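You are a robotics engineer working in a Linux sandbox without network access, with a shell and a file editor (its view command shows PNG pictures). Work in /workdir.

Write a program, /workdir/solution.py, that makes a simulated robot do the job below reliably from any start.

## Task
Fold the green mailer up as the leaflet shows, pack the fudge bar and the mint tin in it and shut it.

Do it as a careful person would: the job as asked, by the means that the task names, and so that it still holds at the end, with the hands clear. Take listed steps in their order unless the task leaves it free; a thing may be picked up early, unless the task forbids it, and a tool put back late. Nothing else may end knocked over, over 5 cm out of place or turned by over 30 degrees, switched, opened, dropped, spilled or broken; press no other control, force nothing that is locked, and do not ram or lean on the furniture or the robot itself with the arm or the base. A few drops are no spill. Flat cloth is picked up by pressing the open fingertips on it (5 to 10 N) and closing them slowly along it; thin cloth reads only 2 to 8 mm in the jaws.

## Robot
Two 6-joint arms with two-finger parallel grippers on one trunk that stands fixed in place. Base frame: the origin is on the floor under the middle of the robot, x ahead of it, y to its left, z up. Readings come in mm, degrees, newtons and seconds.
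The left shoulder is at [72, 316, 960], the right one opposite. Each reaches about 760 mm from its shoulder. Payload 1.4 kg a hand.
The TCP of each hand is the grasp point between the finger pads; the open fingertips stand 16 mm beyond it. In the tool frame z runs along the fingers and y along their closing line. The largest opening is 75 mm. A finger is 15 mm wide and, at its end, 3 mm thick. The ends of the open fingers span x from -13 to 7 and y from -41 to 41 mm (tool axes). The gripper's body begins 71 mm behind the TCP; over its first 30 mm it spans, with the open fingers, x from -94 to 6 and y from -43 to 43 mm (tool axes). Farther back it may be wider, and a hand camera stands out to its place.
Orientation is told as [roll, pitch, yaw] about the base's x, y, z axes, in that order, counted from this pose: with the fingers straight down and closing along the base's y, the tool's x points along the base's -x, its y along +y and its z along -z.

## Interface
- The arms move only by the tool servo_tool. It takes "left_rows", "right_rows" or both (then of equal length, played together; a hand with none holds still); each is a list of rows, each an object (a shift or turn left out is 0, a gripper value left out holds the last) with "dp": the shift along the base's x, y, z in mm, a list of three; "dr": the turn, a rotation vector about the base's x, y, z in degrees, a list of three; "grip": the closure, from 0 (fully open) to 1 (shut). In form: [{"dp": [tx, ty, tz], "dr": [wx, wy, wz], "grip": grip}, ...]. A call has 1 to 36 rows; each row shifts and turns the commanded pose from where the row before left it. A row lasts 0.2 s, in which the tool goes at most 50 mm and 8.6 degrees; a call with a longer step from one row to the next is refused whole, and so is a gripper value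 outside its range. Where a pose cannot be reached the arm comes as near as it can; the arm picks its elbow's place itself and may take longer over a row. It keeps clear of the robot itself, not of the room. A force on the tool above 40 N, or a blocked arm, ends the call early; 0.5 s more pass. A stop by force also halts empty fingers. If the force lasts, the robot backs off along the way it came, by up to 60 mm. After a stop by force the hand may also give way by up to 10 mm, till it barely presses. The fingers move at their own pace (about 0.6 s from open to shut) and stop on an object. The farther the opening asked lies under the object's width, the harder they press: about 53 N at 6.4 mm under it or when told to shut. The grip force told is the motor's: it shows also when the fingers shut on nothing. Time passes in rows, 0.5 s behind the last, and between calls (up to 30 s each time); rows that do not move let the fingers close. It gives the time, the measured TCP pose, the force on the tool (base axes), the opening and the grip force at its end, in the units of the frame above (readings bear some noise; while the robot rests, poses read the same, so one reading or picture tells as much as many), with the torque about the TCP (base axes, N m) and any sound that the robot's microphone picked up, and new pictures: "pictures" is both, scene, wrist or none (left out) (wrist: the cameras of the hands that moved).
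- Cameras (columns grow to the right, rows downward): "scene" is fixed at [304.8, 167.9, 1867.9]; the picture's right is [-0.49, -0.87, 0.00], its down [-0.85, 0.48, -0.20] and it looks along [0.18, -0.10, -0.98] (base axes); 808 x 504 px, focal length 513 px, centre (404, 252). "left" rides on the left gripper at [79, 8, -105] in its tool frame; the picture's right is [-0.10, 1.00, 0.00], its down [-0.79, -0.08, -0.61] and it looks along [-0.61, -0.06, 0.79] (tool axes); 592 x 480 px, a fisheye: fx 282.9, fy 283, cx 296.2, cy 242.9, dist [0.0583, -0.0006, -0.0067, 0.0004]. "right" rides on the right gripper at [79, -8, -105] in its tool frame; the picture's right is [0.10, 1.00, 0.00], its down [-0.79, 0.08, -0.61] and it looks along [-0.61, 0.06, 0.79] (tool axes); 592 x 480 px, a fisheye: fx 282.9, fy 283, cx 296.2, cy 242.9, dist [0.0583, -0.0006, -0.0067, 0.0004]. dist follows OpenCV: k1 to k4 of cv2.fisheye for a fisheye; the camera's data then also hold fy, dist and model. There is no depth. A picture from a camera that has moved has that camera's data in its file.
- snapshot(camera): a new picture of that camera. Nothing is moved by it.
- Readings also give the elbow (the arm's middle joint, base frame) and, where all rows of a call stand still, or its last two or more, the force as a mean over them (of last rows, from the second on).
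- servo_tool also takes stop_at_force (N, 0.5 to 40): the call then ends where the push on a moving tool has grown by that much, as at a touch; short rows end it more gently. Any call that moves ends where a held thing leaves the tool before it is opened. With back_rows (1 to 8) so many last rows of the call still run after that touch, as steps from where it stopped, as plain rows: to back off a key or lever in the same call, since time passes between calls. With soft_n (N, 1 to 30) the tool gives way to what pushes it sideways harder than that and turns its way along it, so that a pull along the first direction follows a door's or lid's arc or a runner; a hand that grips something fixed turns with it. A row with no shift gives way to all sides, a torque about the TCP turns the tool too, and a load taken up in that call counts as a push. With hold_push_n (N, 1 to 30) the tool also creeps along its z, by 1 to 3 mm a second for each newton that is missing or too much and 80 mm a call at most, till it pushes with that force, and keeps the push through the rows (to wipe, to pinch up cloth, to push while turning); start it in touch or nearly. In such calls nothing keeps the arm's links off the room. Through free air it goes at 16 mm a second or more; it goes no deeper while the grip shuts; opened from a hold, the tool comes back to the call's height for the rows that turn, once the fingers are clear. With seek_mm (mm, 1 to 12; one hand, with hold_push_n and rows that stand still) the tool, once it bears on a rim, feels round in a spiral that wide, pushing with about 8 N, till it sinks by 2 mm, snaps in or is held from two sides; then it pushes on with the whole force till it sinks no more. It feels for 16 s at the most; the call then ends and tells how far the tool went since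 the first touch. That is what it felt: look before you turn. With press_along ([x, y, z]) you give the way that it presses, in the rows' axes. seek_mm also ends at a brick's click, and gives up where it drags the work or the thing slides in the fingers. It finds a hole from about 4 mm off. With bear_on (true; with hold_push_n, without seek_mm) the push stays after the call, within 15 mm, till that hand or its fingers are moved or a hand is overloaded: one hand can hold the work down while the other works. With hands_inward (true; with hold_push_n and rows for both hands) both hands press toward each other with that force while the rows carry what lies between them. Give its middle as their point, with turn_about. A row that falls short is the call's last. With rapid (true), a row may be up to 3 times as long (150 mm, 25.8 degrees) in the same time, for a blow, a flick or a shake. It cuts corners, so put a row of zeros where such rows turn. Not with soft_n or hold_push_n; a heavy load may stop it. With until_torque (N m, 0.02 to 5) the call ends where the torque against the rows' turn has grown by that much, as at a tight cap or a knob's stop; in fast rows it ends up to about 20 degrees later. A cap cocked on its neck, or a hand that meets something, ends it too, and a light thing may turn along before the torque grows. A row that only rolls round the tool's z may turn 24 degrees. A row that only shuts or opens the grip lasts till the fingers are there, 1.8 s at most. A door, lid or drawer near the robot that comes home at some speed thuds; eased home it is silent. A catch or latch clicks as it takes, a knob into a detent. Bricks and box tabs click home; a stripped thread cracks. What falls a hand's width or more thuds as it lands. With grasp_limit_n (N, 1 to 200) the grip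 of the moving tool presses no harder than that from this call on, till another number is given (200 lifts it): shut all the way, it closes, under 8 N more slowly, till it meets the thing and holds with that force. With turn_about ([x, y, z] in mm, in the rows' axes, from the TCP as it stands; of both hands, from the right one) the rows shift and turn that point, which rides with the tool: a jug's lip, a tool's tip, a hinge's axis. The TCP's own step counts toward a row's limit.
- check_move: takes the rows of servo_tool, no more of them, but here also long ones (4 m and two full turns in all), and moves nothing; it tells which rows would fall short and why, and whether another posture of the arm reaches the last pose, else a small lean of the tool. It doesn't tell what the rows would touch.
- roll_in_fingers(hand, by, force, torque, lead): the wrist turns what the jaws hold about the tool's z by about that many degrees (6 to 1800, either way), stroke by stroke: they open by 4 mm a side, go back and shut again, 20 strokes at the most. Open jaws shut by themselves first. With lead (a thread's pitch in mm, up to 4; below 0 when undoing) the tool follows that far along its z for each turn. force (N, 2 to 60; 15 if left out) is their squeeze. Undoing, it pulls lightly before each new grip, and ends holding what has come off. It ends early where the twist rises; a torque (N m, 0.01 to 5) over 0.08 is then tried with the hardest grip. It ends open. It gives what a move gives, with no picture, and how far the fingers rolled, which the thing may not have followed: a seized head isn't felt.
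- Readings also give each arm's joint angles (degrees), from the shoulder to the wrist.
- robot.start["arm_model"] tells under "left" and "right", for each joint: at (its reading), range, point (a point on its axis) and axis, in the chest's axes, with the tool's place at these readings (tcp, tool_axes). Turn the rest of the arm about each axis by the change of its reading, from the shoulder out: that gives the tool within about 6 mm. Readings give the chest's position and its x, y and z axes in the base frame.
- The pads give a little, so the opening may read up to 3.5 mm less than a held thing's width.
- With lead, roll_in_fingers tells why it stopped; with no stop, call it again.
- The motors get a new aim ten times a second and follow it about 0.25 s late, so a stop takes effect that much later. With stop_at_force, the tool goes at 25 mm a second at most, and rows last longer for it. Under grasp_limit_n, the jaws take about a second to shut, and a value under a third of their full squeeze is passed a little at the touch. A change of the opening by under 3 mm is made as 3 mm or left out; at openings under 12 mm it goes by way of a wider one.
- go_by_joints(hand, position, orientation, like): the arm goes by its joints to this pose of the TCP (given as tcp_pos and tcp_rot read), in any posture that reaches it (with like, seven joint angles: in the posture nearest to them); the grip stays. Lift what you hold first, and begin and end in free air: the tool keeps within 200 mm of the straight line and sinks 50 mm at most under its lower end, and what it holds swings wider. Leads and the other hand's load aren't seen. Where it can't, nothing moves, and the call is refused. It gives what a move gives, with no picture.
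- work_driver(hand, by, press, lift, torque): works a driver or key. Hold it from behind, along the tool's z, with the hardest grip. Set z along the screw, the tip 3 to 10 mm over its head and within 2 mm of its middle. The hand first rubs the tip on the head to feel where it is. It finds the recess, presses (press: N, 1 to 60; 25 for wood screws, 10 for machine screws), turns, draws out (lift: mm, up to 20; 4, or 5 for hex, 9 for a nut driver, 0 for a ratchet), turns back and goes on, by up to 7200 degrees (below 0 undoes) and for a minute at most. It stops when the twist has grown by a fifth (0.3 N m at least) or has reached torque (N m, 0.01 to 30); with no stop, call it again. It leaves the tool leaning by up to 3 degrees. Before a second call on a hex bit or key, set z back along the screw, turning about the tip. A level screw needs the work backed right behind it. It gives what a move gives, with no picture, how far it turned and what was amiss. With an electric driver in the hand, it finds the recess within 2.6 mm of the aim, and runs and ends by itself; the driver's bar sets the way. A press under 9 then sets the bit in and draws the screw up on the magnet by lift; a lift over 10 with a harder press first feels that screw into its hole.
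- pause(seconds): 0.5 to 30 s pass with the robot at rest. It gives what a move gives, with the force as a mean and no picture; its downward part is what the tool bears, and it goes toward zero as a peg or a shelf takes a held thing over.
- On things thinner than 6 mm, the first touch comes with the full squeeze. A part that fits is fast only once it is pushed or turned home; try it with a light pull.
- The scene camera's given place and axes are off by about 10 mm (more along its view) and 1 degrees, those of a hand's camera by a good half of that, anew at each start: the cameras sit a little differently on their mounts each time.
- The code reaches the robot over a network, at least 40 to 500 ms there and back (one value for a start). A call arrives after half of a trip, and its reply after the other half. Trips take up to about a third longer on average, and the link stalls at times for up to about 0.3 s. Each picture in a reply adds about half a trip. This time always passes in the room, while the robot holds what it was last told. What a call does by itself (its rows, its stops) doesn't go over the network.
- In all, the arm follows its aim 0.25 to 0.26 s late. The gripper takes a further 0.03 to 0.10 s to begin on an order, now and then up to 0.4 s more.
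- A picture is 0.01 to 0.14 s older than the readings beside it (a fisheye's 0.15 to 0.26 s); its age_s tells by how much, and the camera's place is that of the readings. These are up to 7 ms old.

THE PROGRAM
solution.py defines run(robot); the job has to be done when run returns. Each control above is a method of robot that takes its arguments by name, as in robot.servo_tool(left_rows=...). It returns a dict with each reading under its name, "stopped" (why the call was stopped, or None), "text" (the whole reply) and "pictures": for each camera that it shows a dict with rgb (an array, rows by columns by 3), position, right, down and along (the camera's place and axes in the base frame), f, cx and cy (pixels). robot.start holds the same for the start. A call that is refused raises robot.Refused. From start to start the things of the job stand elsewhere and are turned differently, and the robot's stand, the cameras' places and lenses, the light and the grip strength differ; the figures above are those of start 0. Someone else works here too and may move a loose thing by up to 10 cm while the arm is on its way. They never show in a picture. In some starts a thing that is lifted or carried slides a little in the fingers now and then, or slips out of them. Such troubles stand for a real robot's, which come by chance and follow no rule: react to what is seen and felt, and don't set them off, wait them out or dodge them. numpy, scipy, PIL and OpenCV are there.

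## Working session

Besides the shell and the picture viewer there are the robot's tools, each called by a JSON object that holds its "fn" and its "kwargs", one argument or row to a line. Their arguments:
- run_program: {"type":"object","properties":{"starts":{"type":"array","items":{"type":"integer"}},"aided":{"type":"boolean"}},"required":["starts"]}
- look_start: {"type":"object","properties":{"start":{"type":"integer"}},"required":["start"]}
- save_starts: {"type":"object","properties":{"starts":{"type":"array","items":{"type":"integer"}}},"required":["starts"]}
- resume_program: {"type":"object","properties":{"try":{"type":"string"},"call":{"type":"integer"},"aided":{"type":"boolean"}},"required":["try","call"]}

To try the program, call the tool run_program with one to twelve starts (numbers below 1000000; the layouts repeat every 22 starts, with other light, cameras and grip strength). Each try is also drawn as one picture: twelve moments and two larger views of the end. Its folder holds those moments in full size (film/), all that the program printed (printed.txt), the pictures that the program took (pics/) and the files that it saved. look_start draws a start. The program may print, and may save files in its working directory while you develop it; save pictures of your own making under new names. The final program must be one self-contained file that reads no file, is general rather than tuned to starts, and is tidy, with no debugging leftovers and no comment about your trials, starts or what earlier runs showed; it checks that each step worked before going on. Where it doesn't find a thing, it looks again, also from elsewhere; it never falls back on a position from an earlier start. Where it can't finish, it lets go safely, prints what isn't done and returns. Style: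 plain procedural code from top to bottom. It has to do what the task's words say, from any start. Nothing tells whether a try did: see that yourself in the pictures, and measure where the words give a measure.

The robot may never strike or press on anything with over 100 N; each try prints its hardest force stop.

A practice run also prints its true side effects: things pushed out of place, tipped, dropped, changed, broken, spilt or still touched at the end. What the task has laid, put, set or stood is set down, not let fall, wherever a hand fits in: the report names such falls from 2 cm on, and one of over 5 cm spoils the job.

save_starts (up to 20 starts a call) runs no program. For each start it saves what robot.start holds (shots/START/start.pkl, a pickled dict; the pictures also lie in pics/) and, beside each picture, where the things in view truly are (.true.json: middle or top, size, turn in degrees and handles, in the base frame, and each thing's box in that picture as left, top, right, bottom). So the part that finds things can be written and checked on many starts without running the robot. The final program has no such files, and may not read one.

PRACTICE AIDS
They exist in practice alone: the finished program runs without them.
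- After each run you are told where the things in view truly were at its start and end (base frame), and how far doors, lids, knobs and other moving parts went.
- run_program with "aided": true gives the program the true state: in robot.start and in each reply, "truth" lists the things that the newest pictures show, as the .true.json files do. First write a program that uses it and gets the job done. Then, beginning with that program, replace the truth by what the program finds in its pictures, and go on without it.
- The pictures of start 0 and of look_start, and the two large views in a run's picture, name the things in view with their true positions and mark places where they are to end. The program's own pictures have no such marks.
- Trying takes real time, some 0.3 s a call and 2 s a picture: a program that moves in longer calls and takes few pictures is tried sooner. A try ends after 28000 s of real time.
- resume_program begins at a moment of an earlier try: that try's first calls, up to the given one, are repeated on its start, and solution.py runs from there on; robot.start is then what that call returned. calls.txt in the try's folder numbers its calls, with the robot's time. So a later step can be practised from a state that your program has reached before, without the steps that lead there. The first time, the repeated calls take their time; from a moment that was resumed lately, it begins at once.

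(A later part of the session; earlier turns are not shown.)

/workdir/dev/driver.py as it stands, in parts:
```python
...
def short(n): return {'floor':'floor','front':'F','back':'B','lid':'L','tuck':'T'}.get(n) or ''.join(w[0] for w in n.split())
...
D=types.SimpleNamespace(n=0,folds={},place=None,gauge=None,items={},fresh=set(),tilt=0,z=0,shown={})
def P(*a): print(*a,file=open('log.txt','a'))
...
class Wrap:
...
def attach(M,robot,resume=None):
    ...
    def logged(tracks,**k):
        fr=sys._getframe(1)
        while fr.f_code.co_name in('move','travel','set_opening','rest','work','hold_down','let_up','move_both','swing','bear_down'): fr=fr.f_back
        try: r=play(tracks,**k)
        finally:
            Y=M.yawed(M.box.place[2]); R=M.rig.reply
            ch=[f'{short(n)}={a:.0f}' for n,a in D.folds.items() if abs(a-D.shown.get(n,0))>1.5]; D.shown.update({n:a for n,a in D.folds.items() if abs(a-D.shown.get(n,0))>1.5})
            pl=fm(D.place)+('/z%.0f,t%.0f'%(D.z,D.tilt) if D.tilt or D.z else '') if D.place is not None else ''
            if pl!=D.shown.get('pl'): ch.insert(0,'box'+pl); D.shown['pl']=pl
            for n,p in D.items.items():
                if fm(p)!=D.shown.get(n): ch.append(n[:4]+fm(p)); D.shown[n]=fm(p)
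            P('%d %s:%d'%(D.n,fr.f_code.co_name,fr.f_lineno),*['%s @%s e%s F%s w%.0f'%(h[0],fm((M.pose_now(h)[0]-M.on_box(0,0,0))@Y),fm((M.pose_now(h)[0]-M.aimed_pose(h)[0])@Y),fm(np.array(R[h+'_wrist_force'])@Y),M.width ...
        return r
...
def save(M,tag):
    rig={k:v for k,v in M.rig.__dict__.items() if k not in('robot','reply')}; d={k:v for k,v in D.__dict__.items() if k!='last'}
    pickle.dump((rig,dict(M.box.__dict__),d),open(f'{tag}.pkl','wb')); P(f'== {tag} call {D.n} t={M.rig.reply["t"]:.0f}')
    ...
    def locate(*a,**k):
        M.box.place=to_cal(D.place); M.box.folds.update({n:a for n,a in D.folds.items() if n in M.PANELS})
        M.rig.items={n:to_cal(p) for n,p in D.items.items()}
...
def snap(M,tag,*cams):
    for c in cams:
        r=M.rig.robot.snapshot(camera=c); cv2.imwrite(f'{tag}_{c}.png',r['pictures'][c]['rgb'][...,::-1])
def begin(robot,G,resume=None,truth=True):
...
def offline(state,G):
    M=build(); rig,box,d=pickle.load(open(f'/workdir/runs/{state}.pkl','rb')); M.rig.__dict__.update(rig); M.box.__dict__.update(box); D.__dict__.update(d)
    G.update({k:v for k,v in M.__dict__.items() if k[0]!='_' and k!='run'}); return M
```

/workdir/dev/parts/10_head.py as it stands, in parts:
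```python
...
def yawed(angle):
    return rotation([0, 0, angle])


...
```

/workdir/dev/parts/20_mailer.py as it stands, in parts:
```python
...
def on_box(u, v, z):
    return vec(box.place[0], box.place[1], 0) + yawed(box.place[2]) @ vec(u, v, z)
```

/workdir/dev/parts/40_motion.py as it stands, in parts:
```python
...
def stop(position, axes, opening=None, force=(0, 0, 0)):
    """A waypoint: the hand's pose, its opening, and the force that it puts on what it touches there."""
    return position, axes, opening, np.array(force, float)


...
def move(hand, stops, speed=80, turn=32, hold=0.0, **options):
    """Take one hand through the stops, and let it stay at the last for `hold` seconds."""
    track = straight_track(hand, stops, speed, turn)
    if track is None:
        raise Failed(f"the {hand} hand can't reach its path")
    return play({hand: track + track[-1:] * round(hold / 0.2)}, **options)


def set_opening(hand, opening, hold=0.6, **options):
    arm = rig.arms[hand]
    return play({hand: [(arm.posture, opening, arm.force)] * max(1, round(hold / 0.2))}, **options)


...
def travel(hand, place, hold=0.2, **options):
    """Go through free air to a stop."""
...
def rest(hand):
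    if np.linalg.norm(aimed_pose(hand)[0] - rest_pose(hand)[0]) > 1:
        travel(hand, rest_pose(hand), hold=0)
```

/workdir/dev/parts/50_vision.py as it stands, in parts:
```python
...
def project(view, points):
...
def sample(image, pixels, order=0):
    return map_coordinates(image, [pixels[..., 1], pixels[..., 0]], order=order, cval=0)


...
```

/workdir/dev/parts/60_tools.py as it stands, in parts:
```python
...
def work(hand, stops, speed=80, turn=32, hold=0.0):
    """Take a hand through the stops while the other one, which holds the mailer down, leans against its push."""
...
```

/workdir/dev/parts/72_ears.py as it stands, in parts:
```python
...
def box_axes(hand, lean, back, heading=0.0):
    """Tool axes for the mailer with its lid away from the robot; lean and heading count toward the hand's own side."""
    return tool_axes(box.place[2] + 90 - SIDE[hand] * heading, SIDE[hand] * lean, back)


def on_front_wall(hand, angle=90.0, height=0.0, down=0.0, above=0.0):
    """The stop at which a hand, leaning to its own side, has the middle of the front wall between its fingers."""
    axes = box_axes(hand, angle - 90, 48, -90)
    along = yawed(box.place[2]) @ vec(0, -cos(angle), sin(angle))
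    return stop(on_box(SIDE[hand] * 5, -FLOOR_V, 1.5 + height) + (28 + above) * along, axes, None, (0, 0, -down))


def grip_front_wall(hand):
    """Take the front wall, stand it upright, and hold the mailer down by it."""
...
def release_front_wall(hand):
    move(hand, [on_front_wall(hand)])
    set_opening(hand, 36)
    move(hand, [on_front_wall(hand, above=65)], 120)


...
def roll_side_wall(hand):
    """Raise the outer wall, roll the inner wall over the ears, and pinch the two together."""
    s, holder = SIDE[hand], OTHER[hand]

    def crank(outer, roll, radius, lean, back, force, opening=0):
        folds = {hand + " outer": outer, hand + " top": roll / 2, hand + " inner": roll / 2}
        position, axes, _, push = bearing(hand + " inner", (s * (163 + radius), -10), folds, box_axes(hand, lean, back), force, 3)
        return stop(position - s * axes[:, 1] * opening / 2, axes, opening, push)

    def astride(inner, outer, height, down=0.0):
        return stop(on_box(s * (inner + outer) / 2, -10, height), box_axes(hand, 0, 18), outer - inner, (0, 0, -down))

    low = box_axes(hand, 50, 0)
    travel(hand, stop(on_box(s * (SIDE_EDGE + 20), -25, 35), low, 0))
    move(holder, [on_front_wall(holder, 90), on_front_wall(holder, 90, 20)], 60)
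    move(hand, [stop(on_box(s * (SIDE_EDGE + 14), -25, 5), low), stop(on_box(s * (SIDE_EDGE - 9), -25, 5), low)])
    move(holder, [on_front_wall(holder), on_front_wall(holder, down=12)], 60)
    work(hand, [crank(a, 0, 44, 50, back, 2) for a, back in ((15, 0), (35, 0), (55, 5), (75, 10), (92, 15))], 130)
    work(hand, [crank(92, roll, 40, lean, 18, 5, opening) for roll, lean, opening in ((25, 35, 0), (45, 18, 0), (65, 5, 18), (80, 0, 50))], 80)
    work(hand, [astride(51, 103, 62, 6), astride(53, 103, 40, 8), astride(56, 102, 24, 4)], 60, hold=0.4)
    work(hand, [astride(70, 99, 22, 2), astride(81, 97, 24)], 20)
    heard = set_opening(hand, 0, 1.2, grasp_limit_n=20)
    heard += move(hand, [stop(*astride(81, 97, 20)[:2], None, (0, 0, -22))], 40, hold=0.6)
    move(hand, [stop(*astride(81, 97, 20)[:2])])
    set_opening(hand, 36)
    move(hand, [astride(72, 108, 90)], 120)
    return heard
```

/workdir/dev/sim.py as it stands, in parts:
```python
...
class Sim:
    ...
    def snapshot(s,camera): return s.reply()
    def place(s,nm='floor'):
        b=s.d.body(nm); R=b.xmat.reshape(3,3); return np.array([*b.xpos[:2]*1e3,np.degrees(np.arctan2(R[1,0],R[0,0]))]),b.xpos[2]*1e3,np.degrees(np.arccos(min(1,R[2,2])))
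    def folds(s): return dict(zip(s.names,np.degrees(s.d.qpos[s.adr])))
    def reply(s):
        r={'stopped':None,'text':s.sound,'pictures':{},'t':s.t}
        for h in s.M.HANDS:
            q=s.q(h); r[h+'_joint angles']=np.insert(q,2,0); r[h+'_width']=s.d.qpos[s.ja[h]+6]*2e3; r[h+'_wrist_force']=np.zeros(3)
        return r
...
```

```bash
cd /workdir; cat dev/parts/50_vision.py dev/parts/55_calib.py; ls runs/020_start4 runs/020_start4/pics | head -80; ls runs | tail -8
```

```text
# ---------------------------------------------------------------- seeing

ITEMS = {"fudge bar": vec(85, 48, 18), "mint tin": vec(76, 48, 18)}
FINGER_POINTS = np.array([[6.0, -39.0, -1.6], [6.0, 39.0, -1.6]])


def given_camera(picture):
    axes = squared_up(np.c_[picture["right"], picture["down"], picture["along"]])
    return np.array(picture["position"]) - vec(0, 0, TABLE_HEIGHT), axes


def hand_camera(hand, joints):
    arm = rig.arms[hand]
    position, axes = true_pose(arm, joints)
    return position + axes @ arm.camera[0], axes @ arm.camera[1]


def project(view, points):
    lens = view.lens
    local = (points - view.camera[0]) @ view.camera[1]
    radius = np.hypot(local[..., 0], local[..., 1]) + 1e-9
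    angle = np.arctan2(radius, local[..., 2])
    if "dist" in lens:
        spread = angle * np.polyval([*lens["dist"][::-1], 1], np.minimum(angle, 1.5) ** 2)
    else:
        spread = np.tan(np.minimum(angle, 1.4))
    focal = vec(lens["f"], lens.get("fy", lens["f"]))
    return local[..., :2] * (spread / radius)[..., None] * focal + vec(lens["cx"] - 0.5, lens["cy"] - 0.5)


def sample(image, pixels, order=0):
    return map_coordinates(image, [pixels[..., 1], pixels[..., 0]], order=order, cval=0)


def make_view(name, picture):
    """A picture with its camera's pose, a score for each colour (over 1 where it is that colour),
    and the pixels that no arm hides."""
    view = SimpleNamespace(name=name, lens={k: v for k, v in picture.items() if k != "rgb"},
                           joints={hand: joints_now(hand) for hand in HANDS})
    view.camera = rig.scene_camera if name == "scene" else hand_camera(name, view.joints[name])
    red, green, blue = cv2.split(cv2.GaussianBlur(picture["rgb"].astype(np.float32), (0, 0), 0.7))
    total = red + green + blue + 25
    warmth, redness = (red - blue) / total, (red - green) / total
    like_wood = (warmth > 0.1) & (redness > 0.02) & (redness < 0.17) & (total > 200)
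    wood_warmth, wood_total = (np.median(m[like_wood]) if like_wood.sum() > 500 else usual
                               for m, usual in ((warmth, 0.18), (total, 450)))
    mailer = np.minimum((2 * green - red - blue) / total / 0.11, 1.2 - redness / 0.05)
    view.colour = {
        "mailer": mailer,
        "table": np.minimum((warmth - wood_warmth + 0.18) / 0.1, np.minimum(2 - mailer, 2 - redness / 0.22)),
        "fudge bar": redness / 0.25,
        "mint tin": np.minimum((wood_warmth - warmth) / 0.08, np.minimum(2 - mailer, total / wood_total / 0.55)),
    }
    view.brightness = total / wood_total

    view.clear = np.ones(total.shape, np.uint8)
    if name != "scene":
        view.clear[:] = 0
        cv2.circle(view.clear, (round(picture["cx"]), round(picture["cy"])), 305, 1, -1)
        view.clear[385:] = 0
    for hand, arm in rig.arms.items():
        balls = arm_balls(hand, view.joints[hand] + arm.offsets, width_now(hand)) + arm.shift
        distances = np.linalg.norm(balls - view.camera[0], axis=1)
        ahead = (balls - view.camera[0]) @ view.camera[1][:, 2] > 0.3 * distances
        for pixel, radius, distance, shows in zip(project(view, balls), arm.radii, distances, ahead):
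            if shows and distance > 62 and not (hand == name and radius > 16):
                size = picture["f"] * (radius + (0 if hand == name else 6)) / distance
                cv2.circle(view.clear, tuple(pixel.round().astype(int).tolist()), int(size) + 2, 0, -1)
    return view


def take_views(*names):
    return [make_view(name, rig.robot.snapshot(camera=name)["pictures"][name]) for name in names]


def mailer_faces(place, folds):
    """Each panel as (points of its rim, the rim's directions, half its thickness as a vector)."""
    return [(PANELS[name].rim @ axes.T + origin, PANELS[name].direction @ axes.T, axes[:, 2] * CARD / 2)
            for name, (axes, origin) in panel_frames(place, folds).items()]


def make_cuboid(size):
    square = np.array([[-1, -1], [1, -1], [1, 1], [-1, 1]])
    return [along_outline(np.insert(square, axis, side, axis=1) * (size - vec(1, 1, 1)) / 2 + vec(0, 0, size[2] / 2), 6.0)
            for axis in range(3) for side in (-1, 1)]


CUBOIDS = {name: make_cuboid(size) for name, size in ITEMS.items()}


def item_faces(name, place, height=0.0):
    axes = yawed(place[2])
    return [(rim @ axes.T + vec(place[0], place[1], height), direction @ axes.T, np.zeros(3))
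            for rim, direction in CUBOIDS[name]]


def item_points(name, place):
    return np.vstack([face[0] for face in item_faces(name, place)])


def near_rims(view, faces):
    return np.vstack([rim + half * np.sign((view.camera[0] - rim[0]) @ half) for rim, _, half in faces])


def silhouette(view, faces, shrink=1):
    mask = np.zeros([(n + shrink - 1) // shrink for n in view.clear.shape], np.uint8)
    pixels = (project(view, np.vstack([face[0] for face in faces])) * 8 / shrink).round().astype(np.int32)
    for polygon in np.split(pixels, np.cumsum([len(face[0]) for face in faces])[:-1]):
        cv2.fillPoly(mask, [polygon], 1, shift=3)
    return mask


def find_edges(view, faces, colour, reach, hidden=None):
    """Match the model's outline with the edge of a colour.  Gives the rim points' numbers, the pixels found,
    the outward directions there, and how many points should have shown."""
    points = near_rims(view, faces)
    pixels = project(view, points)
    along = project(view, points + np.vstack([face[1] for face in faces])) - pixels
    lengths = np.linalg.norm(along, axis=1)
    normals = np.c_[along[:, 1], -along[:, 0]] / (lengths[:, None] + 1e-9)
    mask = silhouette(view, faces)
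    sides = [sum(sample(mask, pixels + s * d * normals) for d in (3, 5)) for s in (1, -1)]
    normals *= np.where(sides[0] > sides[1], -1, 1)[:, None]
    clear = view.clear if hidden is None else view.clear & ~hidden
    shows = (np.abs(sides[0].astype(int) - sides[1]) == 2) & (lengths > 0.12)
    shows &= (sample(clear, pixels + 4 * normals) > 0) & (sample(clear, pixels - 4 * normals) > 0)
    numbers = np.flatnonzero(shows)

    steps = np.arange(-reach - 3, reach + 3.01, 0.5)
    probes = pixels[numbers, None] + steps[:, None] * normals[numbers, None]
    score, free = sample(view.colour[colour], probes, 1), sample(clear, probes) > 0
    k = np.arange(6, len(steps) - 6)
    crossing = (score[:, k] >= 1) & (score[:, k + 1] < 1) & (score[:, k - 4] > 1.1) & (score[:, k + 6] < 0.9)
    cost = np.where(crossing & free[:, k + 6], np.abs(steps[k]), np.inf)
    rows = np.flatnonzero(np.isfinite(cost.min(axis=1)))
    best = k[cost[rows].argmin(axis=1)]
    offsets = steps[best] + 0.5 * (score[rows, best] - 1) / (score[rows, best] - score[rows, best + 1])
    found = numbers[rows]
    return found, pixels[found] + offsets[:, None] * normals[found], normals[found], len(numbers)


def edge_errors(view, faces, match):
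    numbers, pixels, normals, _ = match
    return ((project(view, near_rims(view, faces)[numbers]) - pixels) * normals).sum(axis=1)


def fit_outline(views, model, guess, spread, colour, reaches=(14, 8, 5, 3), hidden=None):
    """Adjust the numbers that `model` turns into faces till its outline lies on the colour's edges.
    Gives the numbers, and the share of the outline that was found where it should be."""
    values = np.array(guess, float)
    for reach in reaches:
        faces = model(values)
        matches = [find_edges(view, faces, colour, reach, hidden and hidden[view.name]) for view in views]

        def misfit(trial):
            faces = model(trial)
            errors = [edge_errors(view, faces, match) for view, match in zip(views, matches)]
            return np.concatenate(errors + [(trial - guess) / spread])

        result = least_squares(misfit, values, loss="cauchy", f_scale=reach / 3, x_scale=spread, max_nfev=12)
        values = result.x
    return values, (np.abs(result.fun[:-len(values)]) < 2.5).sum() / max(20, sum(match[3] for match in matches))


def greenness(view):
    """1 where a view shows the mailer's colour, -1 where it shows something else, 0 where it shows nothing."""
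    return np.where(view.colour["mailer"] > 1, 1, -1).astype(np.float32) * view.clear


def search_place(views, folds, centre, span, step):
    """The place within `span` (x, y, turn) of `centre` at which the most of the mailer falls on green."""
    points = np.vstack([mailer_points((0, 0, 0), folds)[::9], mailer_points((0, 0, 0), folds, "rim")[::9]])
    grid = np.mgrid[-span[0]:span[0] + 1:step, -span[1]:span[1] + 1:step, 0:1].reshape(3, -1).T + vec(*centre[:2], 0)
    maps = [cv2.GaussianBlur(greenness(view), (0, 0), 3) for view in views]
    best = (-np.inf, None)
    for turn in centre[2] + np.arange(-span[2], span[2] + 1, step / 2):
        placed = grid[:, None] + points @ yawed(turn).T
        scores = sum(sample(image, project(view, placed)).mean(axis=1) for view, image in zip(views, maps))
        if scores.max() > best[0]:
            best = scores.max(), vec(*grid[scores.argmax(), :2], wrap(turn))
    return best[1]


# ---------------------------------------------------------------- learning where the hands truly are

def fit_camera(view, faces):
    """Move a view's camera till the mailer's outline fits."""
    for reach in (24, 16, 10, 6, 4, 3):
        match = find_edges(view, faces, "mailer", reach)
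        position, axes = view.camera

        def misfit(change):
            view.camera = position + change[:3], rotation(change[3:]) @ axes
            return np.r_[edge_errors(view, faces, match), change * reach * vec(1, 1, 1, 5, 5, 5) / 100]

        errors = misfit(least_squares(misfit, np.zeros(6), loss="cauchy", f_scale=reach / 4, max_nfev=15).x)
    return match if (np.abs(errors[:-6]) < 2).sum() > max(60, 0.6 * match[3]) else None


def find_fingertips(views):
    """The pixels of the open fingers' ends: the tops of what is dark in all of a hand's views."""
    backdrop = np.mean([view.brightness for view in views], axis=0)
    tips = []
    for left in (185, 320):
        window = cv2.resize(backdrop[165:265, left:left + 100], None, fx=4, fy=4, interpolation=cv2.INTER_CUBIC)
        dark = window < 0.5 * (np.percentile(window, 3) + np.percentile(window[:120], 20))
        _, labels, stats, _ = cv2.connectedComponentsWithStats(dark.astype(np.uint8))
        rows, columns = np.nonzero(labels == 1 + stats[1:, cv2.CC_STAT_AREA].argmax())
        top = rows < rows.min() + 8
        tips.append((vec(columns[top].mean(), rows[top].mean()) - 1.5) / 4 + (left, 165))
    if not 130 < np.linalg.norm(tips[0] - tips[1]) < 190:
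        raise Failed("the fingertips don't show in the hand's camera")
    return np.array(tips)


def adjust_arms(views):
    """Fit the arms' joint offsets, their shifts, the cameras' mounts and the blank's place to views of the flat blank."""
    flat = dict.fromkeys(PANELS, 0.0)
    faces = mailer_faces(box.place, flat)
    matches = []
    for view in views:
        seen_at = search_place([view], flat, box.place, (60, 60, 15), 10)
        turn = yawed(box.place[2] - seen_at[2])
        view.camera = vec(*box.place[:2], 0) + turn @ (view.camera[0] - vec(*seen_at[:2], 0)), turn @ view.camera[1]
        matches.append(fit_camera(view, faces))
    views, matches = [v for v, m in zip(views, matches) if m], [m for m in matches if m]
    if min(sum(view.name == hand for view in views) for hand in HANDS) < 4:
        raise Failed("the hands' cameras don't see enough of the mailer")
    tips = {hand: find_fingertips([view for view in views if view.name == hand]) for hand in HANDS}
    lenses = {view.name: view.lens for view in views}
    place = box.place.copy()
    spread = np.r_[np.tile(np.repeat([0.7, 3, 12, 10, 0.7, 1.5], 3), 2), 30, 30, 5]

    def misfit(change):
        errors = [change / spread]
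        for hand, own in zip(HANDS, (change[:18], change[18:36])):
            arm = rig.arms[hand]
            arm.offsets, arm.shift, arm.tip_shift = own[:6], own[6:9], own[15:]
            arm.camera = arm.mount[0] + own[9:12], arm.mount[1] @ rotation(own[12:15])
            in_tool = SimpleNamespace(lens=lenses[hand], camera=arm.camera)
            errors.append(2 * (project(in_tool, FINGER_POINTS) - tips[hand]).ravel())
        box.place = place + change[36:]
        faces = mailer_faces(box.place, flat)
        for view, match in zip(views, matches):
            view.camera = hand_camera(view.name, view.joints[view.name])
            errors.append(0.3 * edge_errors(view, faces, match))
        return np.concatenate(errors)

    change = least_squares(misfit, np.zeros(39), x_scale=spread, max_nfev=8).x
    change = least_squares(misfit, change, x_scale=spread, loss="soft_l1", max_nfev=10).x
    if np.median(np.abs(misfit(change)[47:])) > 0.3 * 1.6:
        raise Failed("the hands' pictures don't agree with each other")
    return views


def lookout_poses(hand, count):
    """Poses, as unlike each other as can be, from which the hand's camera looks at the flat blank."""
    arm, obstacles, target = rig.arms[hand], obstacle_points(), on_box(0, 50, 0)
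    options = []
    for heading in range(-75, 76, 25):
        for lean in (-15, 10, 30, 50):
            for back in (-20, 0, 20):
                axes = tool_axes(heading, SIDE[hand] * lean, back)
                sight = axes @ arm.mount[1] @ unit(vec(0, -0.25, 1))
                for distance in (260, 330, 400):
                    position = target - distance * sight - axes @ arm.mount[0]
                    joints = posture(hand, (position, axes)) if sight[2] < -0.5 and position[2] > 70 else None
                    if joints is not None and min(room_clearance(hand, joints, OPEN, obstacles) - 25,
                                                  self_clearance(hand, joints, OPEN)) > 15:
                        options.append((joints, (position, axes)))
                        break
    chosen = []
    while options and len(chosen) < count:
        taken = [arm.aim] + [joints for joints, _ in chosen]
        novelty = [min(np.linalg.norm((joints - other) * vec(1, 1, 1, 1, 1, 0.5)) for other in taken) for joints, _ in options]
        chosen.append(options.pop(int(np.argmax(novelty))))
    return [pose for _, pose in sorted(chosen, key=lambda option: option[0][5])]


def get_ready(robot):
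    rig.robot, rig.reply = robot, robot.start
    rig.arms = {hand: load_arm(hand) for hand in HANDS}
    for hand, arm in rig.arms.items():
        (position, axes), camera = true_pose(arm, arm.zero), given_camera(robot.start["pictures"][hand])
        arm.mount = arm.camera = (camera[0] - position) @ axes, axes.T @ camera[1]
    rig.scene_camera = given_camera(robot.start["pictures"]["scene"])
    rig.items = {}
    rig.fixtures = np.mgrid[620:621, -450:451:25, 20:321:25].reshape(3, -1).T.astype(float)
    box.folds = dict.fromkeys(PANELS, 0.0)
    box.place = vec(400, 0, 0)


def calibrate():
    """Find the flat blank, and use it as a target for both hands' cameras."""
    for hand in HANDS:
        rest(hand)
    box.place = search_place(take_views("scene", *HANDS), box.folds, vec(420, 50, 0), (220, 380, 180), 20)
    views = []
    for hand in HANDS:
        for pose in lookout_poses(hand, 8):
            travel(hand, stop(*pose, OPEN), hold=0.4)
            views += take_views(hand)
        rest(hand)
    views = adjust_arms(views)
    scene, = take_views("scene")
    if fit_camera(scene, mailer_faces(box.place, box.folds)):
        rig.scene_camera = scene.camera
    return views


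runs/020_start4:
cal.pkl
calls.txt
end_scene.png
film
film.png
log.txt
pics
printed.txt
program.py
slid.pkl
solution.py
views.pkl

runs/020_start4/pics:
000_left.json
000_left.png
000_right.json
000_right.png
000_scene.json
000_scene.png
003_scene.json
003_scene.png
004_left.json
004_left.png
005_right.json
005_right.png
008_left.json
008_left.png
011_left.json
011_left.png
014_left.json
014_left.png
017_left.json
017_left.png
019_left.json
019_left.png
022_left.json
022_left.png
025_left.json
025_left.png
027_left.json
027_left.png
031_right.json
031_right.png
034_right.json
034_right.png
037_right.json
037_right.png
040_right.json
040_right.png
042_right.json
042_right.png
045_right.json
045_right.png
047_right.json
047_right.png
050_right.json
050_right.png
053_scene.json
053_scene.png
083_scene.json
083_scene.png
037_start4
038_start4
039_start4
040_start4
041_start4
042_start4
043_start4
044_start4
```

```bash
cd /workdir; cat > /tmp/rect.py <<'E'
import sys; sys.path.insert(0,'/workdir/dev')
from driver import *
import json
M=offline('020_start4/cal',globals())
views=pickle.load(open('runs/020_start4/views.pkl','rb'))
print(box.place,len(views))
us=np.arange(-235,235,0.25); vs=np.arange(75,-75,-0.25)
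U,V=np.meshgrid(us,vs)
pts=np.stack([U,V,np.full_like(U,3.0)],-1)@yawed(box.place[2]).T+vec(*box.place[:2],0)
acc=0;wt=0; out=[]
for v in views:
    px=project(v,pts); b=sample(v.brightness,px,1); c=sample(v.clear,px)>0
    d=pts-v.camera[0]; dist=np.linalg.norm(d,axis=-1); cosv=-d[...,2]/dist
    w=c*cosv**6/dist**3
    acc=acc+w*b; wt=wt+w
img=acc/(wt+1e-20)
im=np.clip((img-np.percentile(img,1))/(np.percentile(img,99)-np.percentile(img,1))*255,0,255).astype(np.uint8)
cv2.imwrite('/tmp/rect.png',im)
np.save('/tmp/rect.npy',img)
E
python3 /tmp/rect.py
```

```text
[429.4 122.1  95.3] 15
```

View /tmp/rect.png

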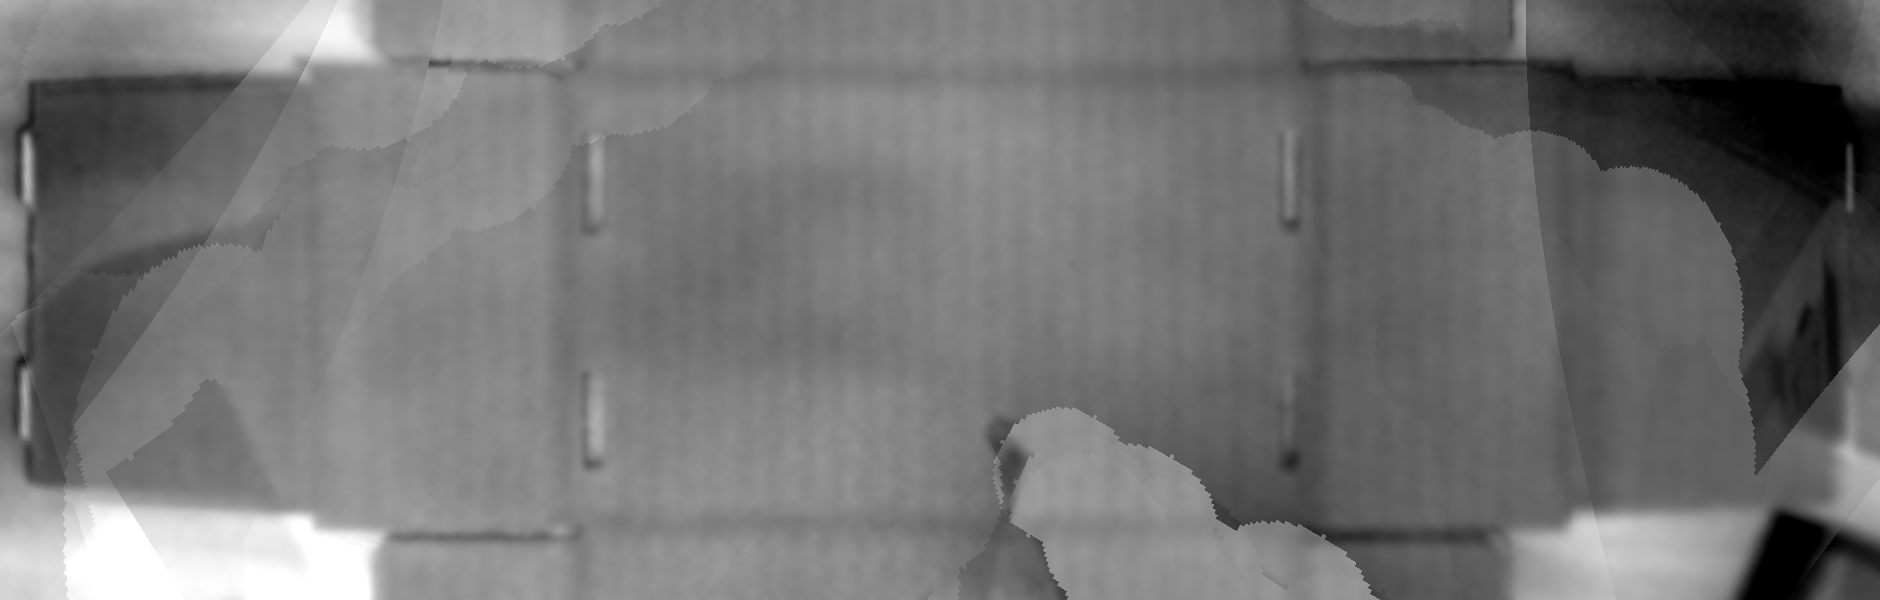

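```bash
cd /workdir; cat > solution.py <<'E'
import sys; sys.path.insert(0,'/workdir/dev')
from driver import *
def run(robot):
    M=begin(robot,globals(),'043_start4/side')
    try:
        hand='right'; s=1; views=[]
        def astride(inner, outer, height, down=0.0, keep=False, v=-10,lean=0,back=18):
            return stop(on_box(s * (inner + outer) / 2, v, height), box_axes(hand, lean, back), None if keep else outer - inner, (0, 0, -down))
        def look(tag):
            r=rig.robot.snapshot(camera='left'); cv2.imwrite(f'{tag}_left.png',r['pictures']['left']['rgb'][...,::-1])
        P([ (t['name'],{k:v for k,v in t.items() if k not in('name','box')}) for t in robot.start['truth'] if 'right' in t['name'] and 'wall' in t['name']])
        look('a')
        move(hand,[astride(72,108,30,v=-15),astride(72,108,12,v=-15)],hold=.4)
        P(set_opening(hand,0,1.4,grasp_limit_n=20)[:1500])
        look('b')
        P(set_opening(hand,0,1.4,grasp_limit_n=45)[:100])
        move(hand,[astride(81,99,10,10,1,v=-15)],40,hold=.6)
        look('c')
        move(hand,[astride(81,99,12,0,1,v=-15)],40,hold=.2)
        set_opening(hand,36); move(hand,[astride(72,108,12,v=-15)]); move(hand,[astride(72,108,95)],120)
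        look('d')
    except Exception: P(traceback.format_exc()[-600:])
    snap(M,'end','scene','right')
E
```

```text
(no output)
```

{"fn": "resume_program", "kwargs": {
  "try": "043_start4",
  "call": 176,
  "aided": true
}}

```text
start 4: the program ran to its end; ended at 475 s after 14 calls; force stops 0; side effects: favour front is still touched; picture: runs/045_start4/film.png
truly, at the start (base frame, mm): green mailer middle [424.0, 114.0, 741.0], turned 94.0 degrees; fudge bar middle [496.0, 361.0, 749.0], turned 72.0 degrees; green mailer inside top [420.0, 114.0, 743.0], turned 94.0 degrees; mint tin middle [425.0, -365.0, 749.0], turned 31.0 degrees; chocolate mousse middle [300.0, -650.0, 769.0], turned -90.0 degrees; green mailer right inner wall middle [409.0, 308.0, 741.0], turned to 0.0 degrees (shut 90.0, open 0.0); green mailer right wall top middle [412.0, 274.0, 741.0], turned to 0.0 degrees (shut 90.0, open 0.0); green mailer right back ear middle [329.0, 223.0, 741.0], turned to 0.0 degrees (shut 90.0, open 0.0); green mailer right lid wing middle [241.0, 207.0, 741.0], turned to 0.0 degrees (shut 90.0, open 0.0); pistachio mousse middle [300.0, -725.0, 769.0], turned -90.0 degrees; green mailer right outer wall middle [414.0, 239.0, 741.0], turned to 0.0 degrees (shut 90.0, open 0.0); green mailer right front ear middle [502.0, 235.0, 741.0], turned to -0.0 degrees (shut 90.0, open 0.0); raspberry mousse middle [300.0, -800.0, 769.0], turned -90.0 degrees; red napkin middle [491.0, -750.0, 762.0], its own corners [[414.0, -772.0, 745.0], [484.0, -844.0, 741.0], [566.0, -836.0, 772.0], [409.0, -635.0, 744.0]], 18% lying open; green mailer lid middle [250.0, 102.0, 741.0], turned to -0.0 degrees (shut 90.0, open 0.0)
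truly, at the end (base frame, mm): green mailer middle [419.0, 12.0, 742.0], turned -86.0 degrees; fudge bar middle [496.0, 361.0, 749.0], turned 72.0 degrees; green mailer inside top [423.0, 12.0, 743.0], turned -86.0 degrees; mint tin middle [425.0, -365.0, 749.0], turned 31.0 degrees; green mailer front wall middle [363.0, 8.0, 773.0], turned to 90.4 degrees (shut 90.0, open 0.0); green mailer right wall top middle [425.0, -78.0, 806.0], turned to 69.4 degrees (shut 90.0, open 0.0); green mailer right inner wall middle [425.0, -74.0, 776.0], turned to 109.0 degrees (shut 90.0, open 0.0); green mailer right outer wall middle [425.0, -82.0, 773.0], turned to 89.9 degrees (shut 90.0, open 0.0); green mailer left front ear middle [381.0, 96.0, 771.0], turned to 97.9 degrees (shut 90.0, open 0.0); green mailer right front ear middle [394.0, -81.0, 771.0], turned to 89.5 degrees (shut 90.0, open 0.0); green mailer right lid wing middle [489.0, -89.0, 860.0], turned to 1.3 degrees (shut 90.0, open 0.0); green mailer back wall middle [477.0, 16.0, 773.0], turned to 86.6 degrees (shut 90.0, open 0.0); green mailer left back ear middle [446.0, 102.0, 773.0], turned to 94.7 degrees (shut 90.0, open 0.0); green mailer lid middle [482.0, 16.0, 859.0], turned to 0.5 degrees (shut 90.0, open 0.0); green mailer left outer wall middle [410.0, 136.0, 742.0], turned to 0.3 degrees (shut 90.0, open 0.0); green mailer tuck flap middle [485.0, 16.0, 942.0], turned to 1.1 degrees (shut 90.0, open 0.0)
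truly, parts that move: green mailer right inner wall turns from 90 (shut) to 0 (open) degrees: 0 at the start, 0 to 110.1 on the way, 109 at the end; green mailer right wall top turns from 90 (shut) to 0 (open) degrees: 0 at the start, 0 to 70.1 on the way, 69.4 at the end; green mailer right back ear turns from 90 (shut) to 0 (open) degrees: 0 at the start, 0 to 0 on the way, 0 at the end; green mailer right lid wing turns from 90 (shut) to 0 (open) degrees: 0 at the start, 0 to 1.3 on the way, 1.3 at the end; green mailer right outer wall turns from 90 (shut) to 0 (open) degrees: 0 at the start, 0 to 90.2 on the way, 89.9 at the end; green mailer right front ear turns from 90 (shut) to 0 (open) degrees: -0 at the start, -0 to 89.8 on the way, 89.5 at the end; green mailer lid turns from 90 (shut) to 0 (open) degrees: -0 at the start, -0 to 0.6 on the way, 0.5 at the end; green mailer front wall turns from 90 (shut) to 0 (open) degrees: 90.5 at the start, 90.4 to 90.5 on the way, 90.4 at the end
```

```bash
cd /workdir; d=$(ls -d runs/* | tail -1); echo $d; cat $d/log.txt; ls $d
```

```text
runs/045_start4
[('green mailer right wall top', {'centre': [425.0, -78.0, 806.0], 'moves': 'turns', 'axis': [-1.0, -0.07, 0.0], 'pivot': [425.0, -82.0, 805.0], 'now': 69.4, 'shut_open': [90.0, 0.0]}), ('green mailer right inner wall', {'centre': [425.0, -74.0, 776.0], 'handles': [[425.0, -74.0, 753.0]], 'moves': 'turns', 'axis': [-1.0, -0.07, 0.0], 'pivot': [425.0, -75.0, 807.0], 'now': 109.2, 'shut_open': [90.0, 0.0]}), ('green mailer right outer wall', {'centre': [425.0, -81.0, 773.0], 'moves': 'turns', 'axis': [-1.0, -0.07, 0.0], 'pivot': [425.0, -81.0, 742.0], 'now': 89.9, 'shut_open': [90.0, 0.0]})]
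178 run:13 r @90,-14,16 e-0,1,4 F-0,-0,1 w36 
179 run:14 r @92,-16,12 e2,-1,0 F1,-2,2 w9 box419,12,-86 ro=90 
t: 457.7
left_tcp_pos: [360.0, 21.1, 773.3]
left_tcp_rot: [-4.1, -46.9, -81.9]
left_wrist_force: [-1.7, 3.2, 11.4]
left_mean force: [-1.33, 2.55, 11.6]
left_moment: [-0.11, 0.04, 0.01]
left_width: 2.6
left_finger_force: 24.5
left_joint angles: [32.0, 32.4, 0.0, 124.1, -7.9, 52.9, -40.9]
left_elbow: [197.0, 213.9, 1183.1]
right_tcp_pos: [410.7, -80.5, 769.8]
right_tcp_rot: [-2.9, -17.6, 2.8]
right_wrist_force: [-1.6, -1.1, 2.1]
right_mean force: [-0.65, -1.1, 0.52]
right_moment: [0.1, -0.01, 0.01]
right_width: 8.6
right_finger_force: 26.8
right_joint angles: [33.6, 40.0, 0.0, 100.1, 26.2, 101.4, 29.9]
right_elbow: [218.0, -195.0, 1162.1]
right joints allow a turn about the tool's z of: [90.0, -80.0]
chest position: [0.0, 0.0, 960.1]
chest axes: [[1.0, 0.0, 0.0002], [0.0, 1.0, 0.0], [-0.0002, 0.0, 1.0]]
181 run:16 r @92,-16,13 e2,-1,1 F3,-2,1 w8 
t: 461.1
left_tcp_pos: [360.0, 21.1, 773.3]
left_tcp_rot: [-4.1, -46.9, -81.9]
left_wrist_force: [-0
182 run:17 r @92,-17,12 e2,-2,2 F1,0,11 w8 
184 run:19 r @92,-16,13 e2,-1,1 F2,-1,1 w8 
185 run:20 r @92,-16,12 e2,-1,0 F1,-1,-1 w36 box419,12,-86/z1,t0 
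186 run:20 r @92,-16,12 e2,-1,0 F1,-1,-0 w36 box419,12,-86 
187 run:20 r @92,-12,92 e2,-2,-3 F0,-0,-1 w36 box419,12,-86/z1,t0 
a_left.png
b_left.png
c_left.png
calls.txt
d_left.png
end_right.png
end_scene.png
film
film.png
log.txt
pics
printed.txt
program.py
solution.py
```

```bash
cd /workdir/runs/045_start4; python3 -c "
import cv2,numpy as np
a=[cv2.imread(f) for f in ('a_left.png','c_left.png','d_left.png','end_right.png')]
cv2.imwrite('/tmp/m.png',np.vstack([np.hstack(a[:2]),np.hstack(a[2:])]))"
```

```text
(no output)
```

View /tmp/m.png

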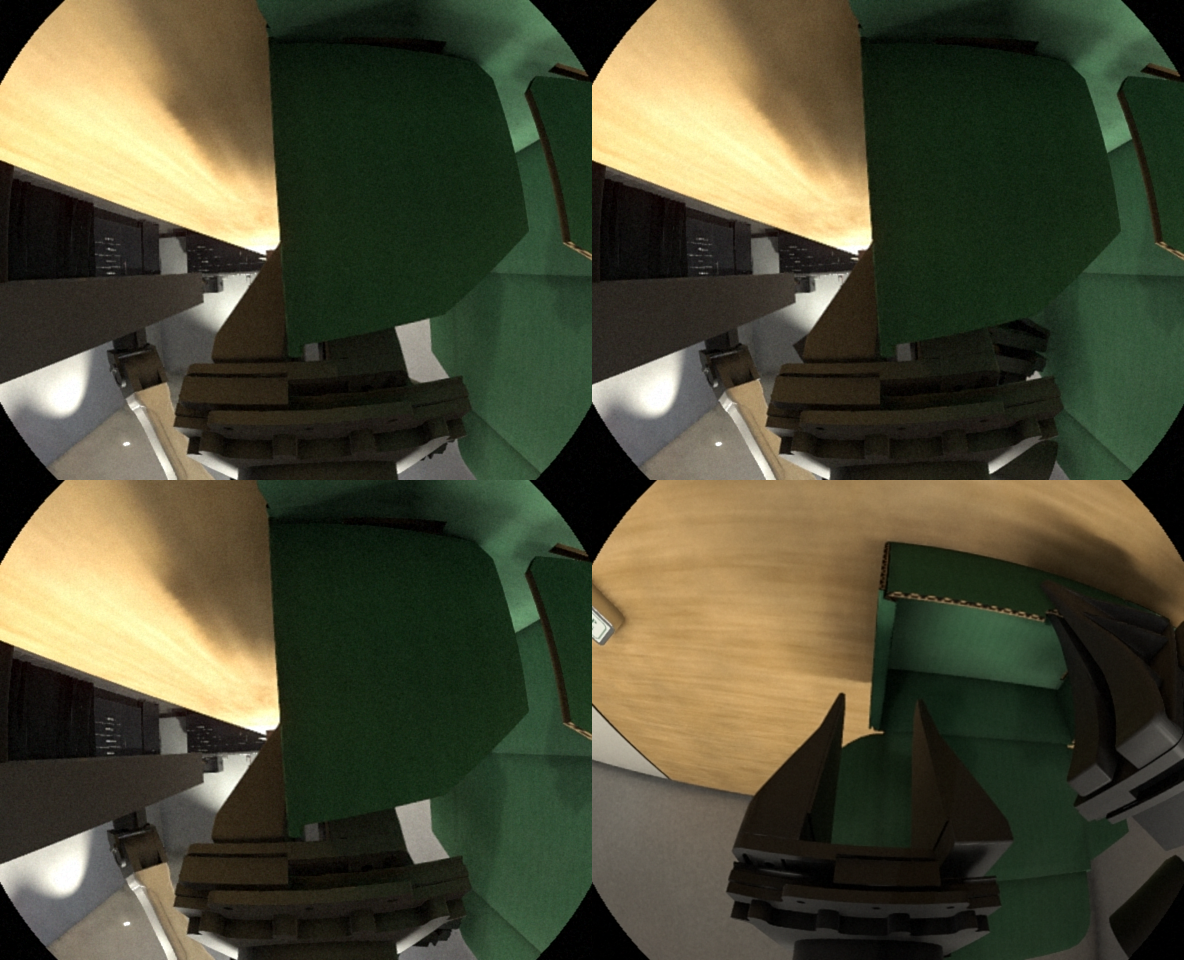

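```bash
cd /workdir; sed -i "s/ch=\[f'{short(n)}={a:.0f}' for n,a in D.folds.items() if abs(a-D.shown.get(n,0))>1.5\]/ch=[f'{short(n)}={a:.0f}' for n,a in D.folds.items() if abs(a-D.shown.get(n,0))>1.5]/" dev/driver.py
cat > solution.py <<'E'
import sys; sys.path.insert(0,'/workdir/dev')
from driver import *
def run(robot):
    M=begin(robot,globals(),'043_start4/side')
    try:
        hand='right'; s=1; views=[]
        def astride(inner, outer, height, down=0.0, keep=False, v=-10,lean=0,back=18):
            return stop(on_box(s * (inner + outer) / 2, v, height), box_axes(hand, lean, back), None if keep else outer - inner, (0, 0, -down))
        def T(): P('   ',{short(n):a for n,a in D.folds.items() if n in('right top','right inner','right outer')},[k for k in rig.reply if not k.startswith(('left','right','chest'))])
        move(hand,[astride(72,108,60,v=-10,back=30),astride(72,108,30,v=10,back=42)],hold=.4); T()
        set_opening(hand,0,2.4,grasp_limit_n=6); T()
        for z in(22,16,10,5):
            move(hand,[astride(81,99,z,0,1,v=10+(30-z)*.5,back=42)],30,hold=.6); T()
        for f in(10,20,30):
            move(hand,[astride(81,99,5,f,1,v=23,back=42)],40,hold=.6); T()
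        snap(M,'press','right')
        move(hand,[astride(81,99,12,0,1,v=20,back=42)],40,hold=.2); T()
        set_opening(hand,36); move(hand,[astride(72,108,30,v=10,back=42),astride(72,108,95,v=-20,back=30)],120); T()
    except Exception: P(traceback.format_exc()[-600:])
    snap(M,'end','right')
E
```

```text
(no output)
```

{"fn": "resume_program", "kwargs": {
  "try": "043_start4",
  "call": 176,
  "aided": true
}}

```text
start 4: the program ran to its end; ended at 484 s after 14 calls; force stops 0; side effects: favour front is still touched; picture: runs/046_start4/film.png
truly, at the start (base frame, mm): green mailer middle [424.0, 114.0, 741.0], turned 94.0 degrees; fudge bar middle [496.0, 361.0, 749.0], turned 72.0 degrees; green mailer inside top [420.0, 114.0, 743.0], turned 94.0 degrees; mint tin middle [425.0, -365.0, 749.0], turned 31.0 degrees; chocolate mousse middle [300.0, -650.0, 769.0], turned -90.0 degrees; green mailer right inner wall middle [409.0, 308.0, 741.0], turned to 0.0 degrees (shut 90.0, open 0.0); green mailer right wall top middle [412.0, 274.0, 741.0], turned to 0.0 degrees (shut 90.0, open 0.0); green mailer right back ear middle [329.0, 223.0, 741.0], turned to 0.0 degrees (shut 90.0, open 0.0); green mailer right lid wing middle [241.0, 207.0, 741.0], turned to 0.0 degrees (shut 90.0, open 0.0); pistachio mousse middle [300.0, -725.0, 769.0], turned -90.0 degrees; green mailer right outer wall middle [414.0, 239.0, 741.0], turned to 0.0 degrees (shut 90.0, open 0.0); green mailer right front ear middle [502.0, 235.0, 741.0], turned to -0.0 degrees (shut 90.0, open 0.0); raspberry mousse middle [300.0, -800.0, 769.0], turned -90.0 degrees; red napkin middle [491.0, -750.0, 762.0], its own corners [[414.0, -772.0, 745.0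], [484.0, -844.0, 741.0], [566.0, -836.0, 772.0], [409.0, -635.0, 744.0]], 18% lying open; green mailer lid middle [250.0, 102.0, 741.0], turned to -0.0 degrees (shut 90.0, open 0.0)
truly, at the end (base frame, mm): green mailer middle [420.0, 12.0, 742.0], turned -85.0 degrees; fudge bar middle [496.0, 361.0, 749.0], turned 72.0 degrees; mint tin middle [425.0, -365.0, 749.0], turned 31.0 degrees; green mailer front wall middle [364.0, 7.0, 773.0], turned to 90.1 degrees (shut 90.0, open 0.0); green mailer right wall top middle [427.0, -78.0, 805.0], turned to 89.6 degrees (shut 90.0, open 0.0); green mailer right front ear middle [396.0, -81.0, 772.0], turned to 89.5 degrees (shut 90.0, open 0.0); green mailer left front ear middle [382.0, 95.0, 772.0], turned to 97.9 degrees (shut 90.0, open 0.0); green mailer right inner wall middle [427.0, -74.0, 774.0], turned to 89.7 degrees (shut 90.0, open 0.0); green mailer right outer wall middle [427.0, -81.0, 773.0], turned to 89.6 degrees (shut 90.0, open 0.0); green mailer right lid wing middle [487.0, -89.0, 860.0], turned to 1.3 degrees (shut 90.0, open 0.0); green mailer back wall middle [477.0, 16.0, 773.0], turned to 88.1 degrees (shut 90.0, open 0.0); green mailer left back ear middle [445.0, 102.0, 772.0], turned to 94.7 degrees (shut 90.0, open 0.0); green mailer lid middle [480.0, 16.0, 859.0], turned to 0.6 degrees (shut 90.0, open 0.0); green mailer left outer wall middle [410.0, 136.0, 742.0], turned to 0.3 degrees (shut 90.0, open 0.0); green mailer tuck flap middle [481.0, 17.0, 942.0], turned to 1.1 degrees (shut 90.0, open 0.0); green mailer left wall top middle [407.0, 171.0, 742.0], turned to 0.0 degrees (shut 90.0, open 0.0)
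truly, parts that move: green mailer right inner wall turns from 90 (shut) to 0 (open) degrees: 0 at the start, 0 to 110.8 on the way, 89.7 at the end; green mailer right wall top turns from 90 (shut) to 0 (open) degrees: 0 at the start, 0 to 90.8 on the way, 89.6 at the end; green mailer right back ear turns from 90 (shut) to 0 (open) degrees: 0 at the start, 0 to 0 on the way, 0 at the end; green mailer right lid wing turns from 90 (shut) to 0 (open) degrees: 0 at the start, 0 to 1.3 on the way, 1.3 at the end; green mailer right outer wall turns from 90 (shut) to 0 (open) degrees: 0 at the start, 0 to 90.4 on the way, 89.6 at the end; green mailer right front ear turns from 90 (shut) to 0 (open) degrees: -0 at the start, -0 to 90 on the way, 89.5 at the end; green mailer lid turns from 90 (shut) to 0 (open) degrees: -0 at the start, -0 to 0.6 on the way, 0.6 at the end; green mailer front wall turns from 90 (shut) to 0 (open) degrees: 90.5 at the start, 90 to 90.5 on the way, 90.1 at the end
```

```bash
cd /workdir; d=$(ls -d runs/* | tail -1); echo $d; cat $d/log.txt
```

```text
runs/046_start4
177 run:10 r @90,10,32 e-0,-0,2 F-1,-0,1 w36 
    {'ri': 109.1, 'rt': 69.4, 'ro': 89.9} ['stopped', 'text', 't', 'truth', 'pictures']
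178 run:11 r @91,11,32 e1,1,2 F0,-1,2 w9 box419,12,-86 
    {'ri': 110.8, 'rt': 69.2, 'ro': 90.1} ['stopped', 'text', 't', 'truth', 'pictures']
179 run:13 r @93,13,31 e3,-1,9 F2,-3,7 w9 ro=90 
    {'ri': 108.9, 'rt': 71.2, 'ro': 90.3} ['stopped', 'text', 't', 'truth', 'pictures']
180 run:13 r @92,17,27 e2,-0,11 F2,-5,7 w9 box420,12,-85 ri=101 rt=79 
    {'ri': 101.4, 'rt': 78.9, 'ro': 90.4} ['stopped', 'text', 't', 'truth', 'pictures']
181 run:13 r @93,20,21 e3,-0,11 F3,-5,7 w9 
    {'ri': 100.8, 'rt': 79.5, 'ro': 90.4} ['stopped', 'text', 't', 'truth', 'pictures']
182 run:13 r @93,22,17 e3,-0,12 F2,-5,7 w9  heard: click, click
    {'ri': 100.8, 'rt': 79.5, 'ro': 90.4} ['stopped', 'text', 't', 'heard', 'truth', 'pictures']
183 run:15 r @92,23,10 e2,-0,5 F3,-3,13 w9 
    {'ri': 100.7, 'rt': 79.6, 'ro': 90.4} ['stopped', 'text', 't', 'truth', 'pictures']
184 run:15 r @93,22,8 e3,-1,3 F1,-4,26 w9 ri=90 rt=91 
    {'ri': 89.6, 'rt': 90.8, 'ro': 89.8} ['stopped', 'text', 't', 'truth', 'pictures']
185 run:15 r @95,17,2 e5,-6,-3 F2,-5,36 w9 
    {'ri': 89.6, 'rt': 90.8, 'ro': 89.6} ['stopped', 'text', 't', 'truth', 'pictures']
187 run:17 r @92,23,10 e2,3,-2 F0,2,-0 w9 box420,12,-85/z1,t0 
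    {'ri': 89.6, 'rt': 90.8, 'ro': 89.7} ['stopped', 'text', 't', 'truth', 'pictures']
188 run:18 r @93,20,10 e3,0,-2 F1,1,-1 w36 
189 run:18 r @93,-21,92 e3,-1,-3 F2,-4,-1 w36 
    {'ri': 89.7, 'rt': 89.6, 'ro': 89.6} ['stopped', 'text', 't', 'truth', 'pictures']
```

```bash
cd /workdir
python3 - <<'E'
import re
s=open('dev/parts/72_ears.py').read()
i=s.index('    def astride(inner, outer, height, down=0.0):')
s=s[:i]+'''    low = box_axes(hand, 50, 0)
    travel(hand, stop(on_box(s * (SIDE_EDGE + 20), -25, 35), low, 0))
    move(holder, [on_front_wall(holder, 90), on_front_wall(holder, 90, 20)], 60)
    move(hand, [stop(on_box(s * (SIDE_EDGE + 14), -25, 5), low), stop(on_box(s * (SIDE_EDGE - 9), -25, 5), low)])
    move(holder, [on_front_wall(holder), on_front_wall(holder, down=12)], 60)
    work(hand, [crank(a, 0, 44, 50, back, 2) for a, back in ((15, 0), (35, 0), (55, 5), (75, 10), (92, 15))], 130)
    work(hand, [crank(92, roll, 40, lean, 18, 5, opening) for roll, lean, opening in ((25, 35, 0), (45, 18, 0), (65, 5, 18), (80, 0, 50))], 80)
    work(hand, [astride(hand, 77, 62, 52, 6), astride(hand, 78, 40, 50, 8), astride(hand, 79, 24, 46, 4)], 60, hold=0.4)
    work(hand, [astride(hand, 85, 20, 29, 2), astride(hand, 89, 20, 16)], 20)


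def astride(hand, u, height, opening=None, down=0.0, v=-10, back=18):
    """The stop at which a hand has its side's doubled wall between the fingers."""
    return stop(on_box(SIDE[hand] * u, v, height), box_axes(hand, 0, back), opening, (0, 0, -down))


def seat_tabs(hand):
    """Pinch the doubled wall, rising so that its tabs ride over the floor; then press it home with the palm."""
    heard = set_opening(hand, 0, 0.4, grasp_limit_n=20)
    heard += move(hand, [astride(hand, 90, 32)], 20, hold=0.4)
    heard += move(hand, [astride(hand, 90, 30, v=10, back=42)], 40, 20, grasp_limit_n=6)
    heard += move(hand, [astride(hand, 90, 8, down=6, v=22, back=42)], 30)
    heard += move(hand, [astride(hand, 90, 7, down=22, v=22, back=42)], 40, hold=0.8)
    move(hand, [astride(hand, 90, 12, v=20, back=42)], 60)
    set_opening(hand, 36)
    move(hand, [astride(hand, 90, 30, v=10, back=42), astride(hand, 90, 95, v=-20, back=30)], 120)
    return "click" in heard


'''
open('dev/parts/72_ears.py','w').write(s)
E
cat > solution.py <<'E'
import sys; sys.path.insert(0,'/workdir/dev')
from driver import *
def run(robot):
    M=begin(robot,globals(),'043_start4/ears')
    try:
        roll_side_wall('right'); P(seat_tabs('right'))
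        rest('right'); release_front_wall('left'); rest('left'); M.locate(); save(M,'side')
        grip_front_wall('right'); roll_side_wall('left'); P(seat_tabs('left'))
        rest('left'); release_front_wall('right'); rest('right'); M.locate(); save(M,'sides')
        P(D.folds)
    except Exception: P(traceback.format_exc()[-600:])
    snap(M,'end','scene','left','right')
E
```

```text
(no output)
```

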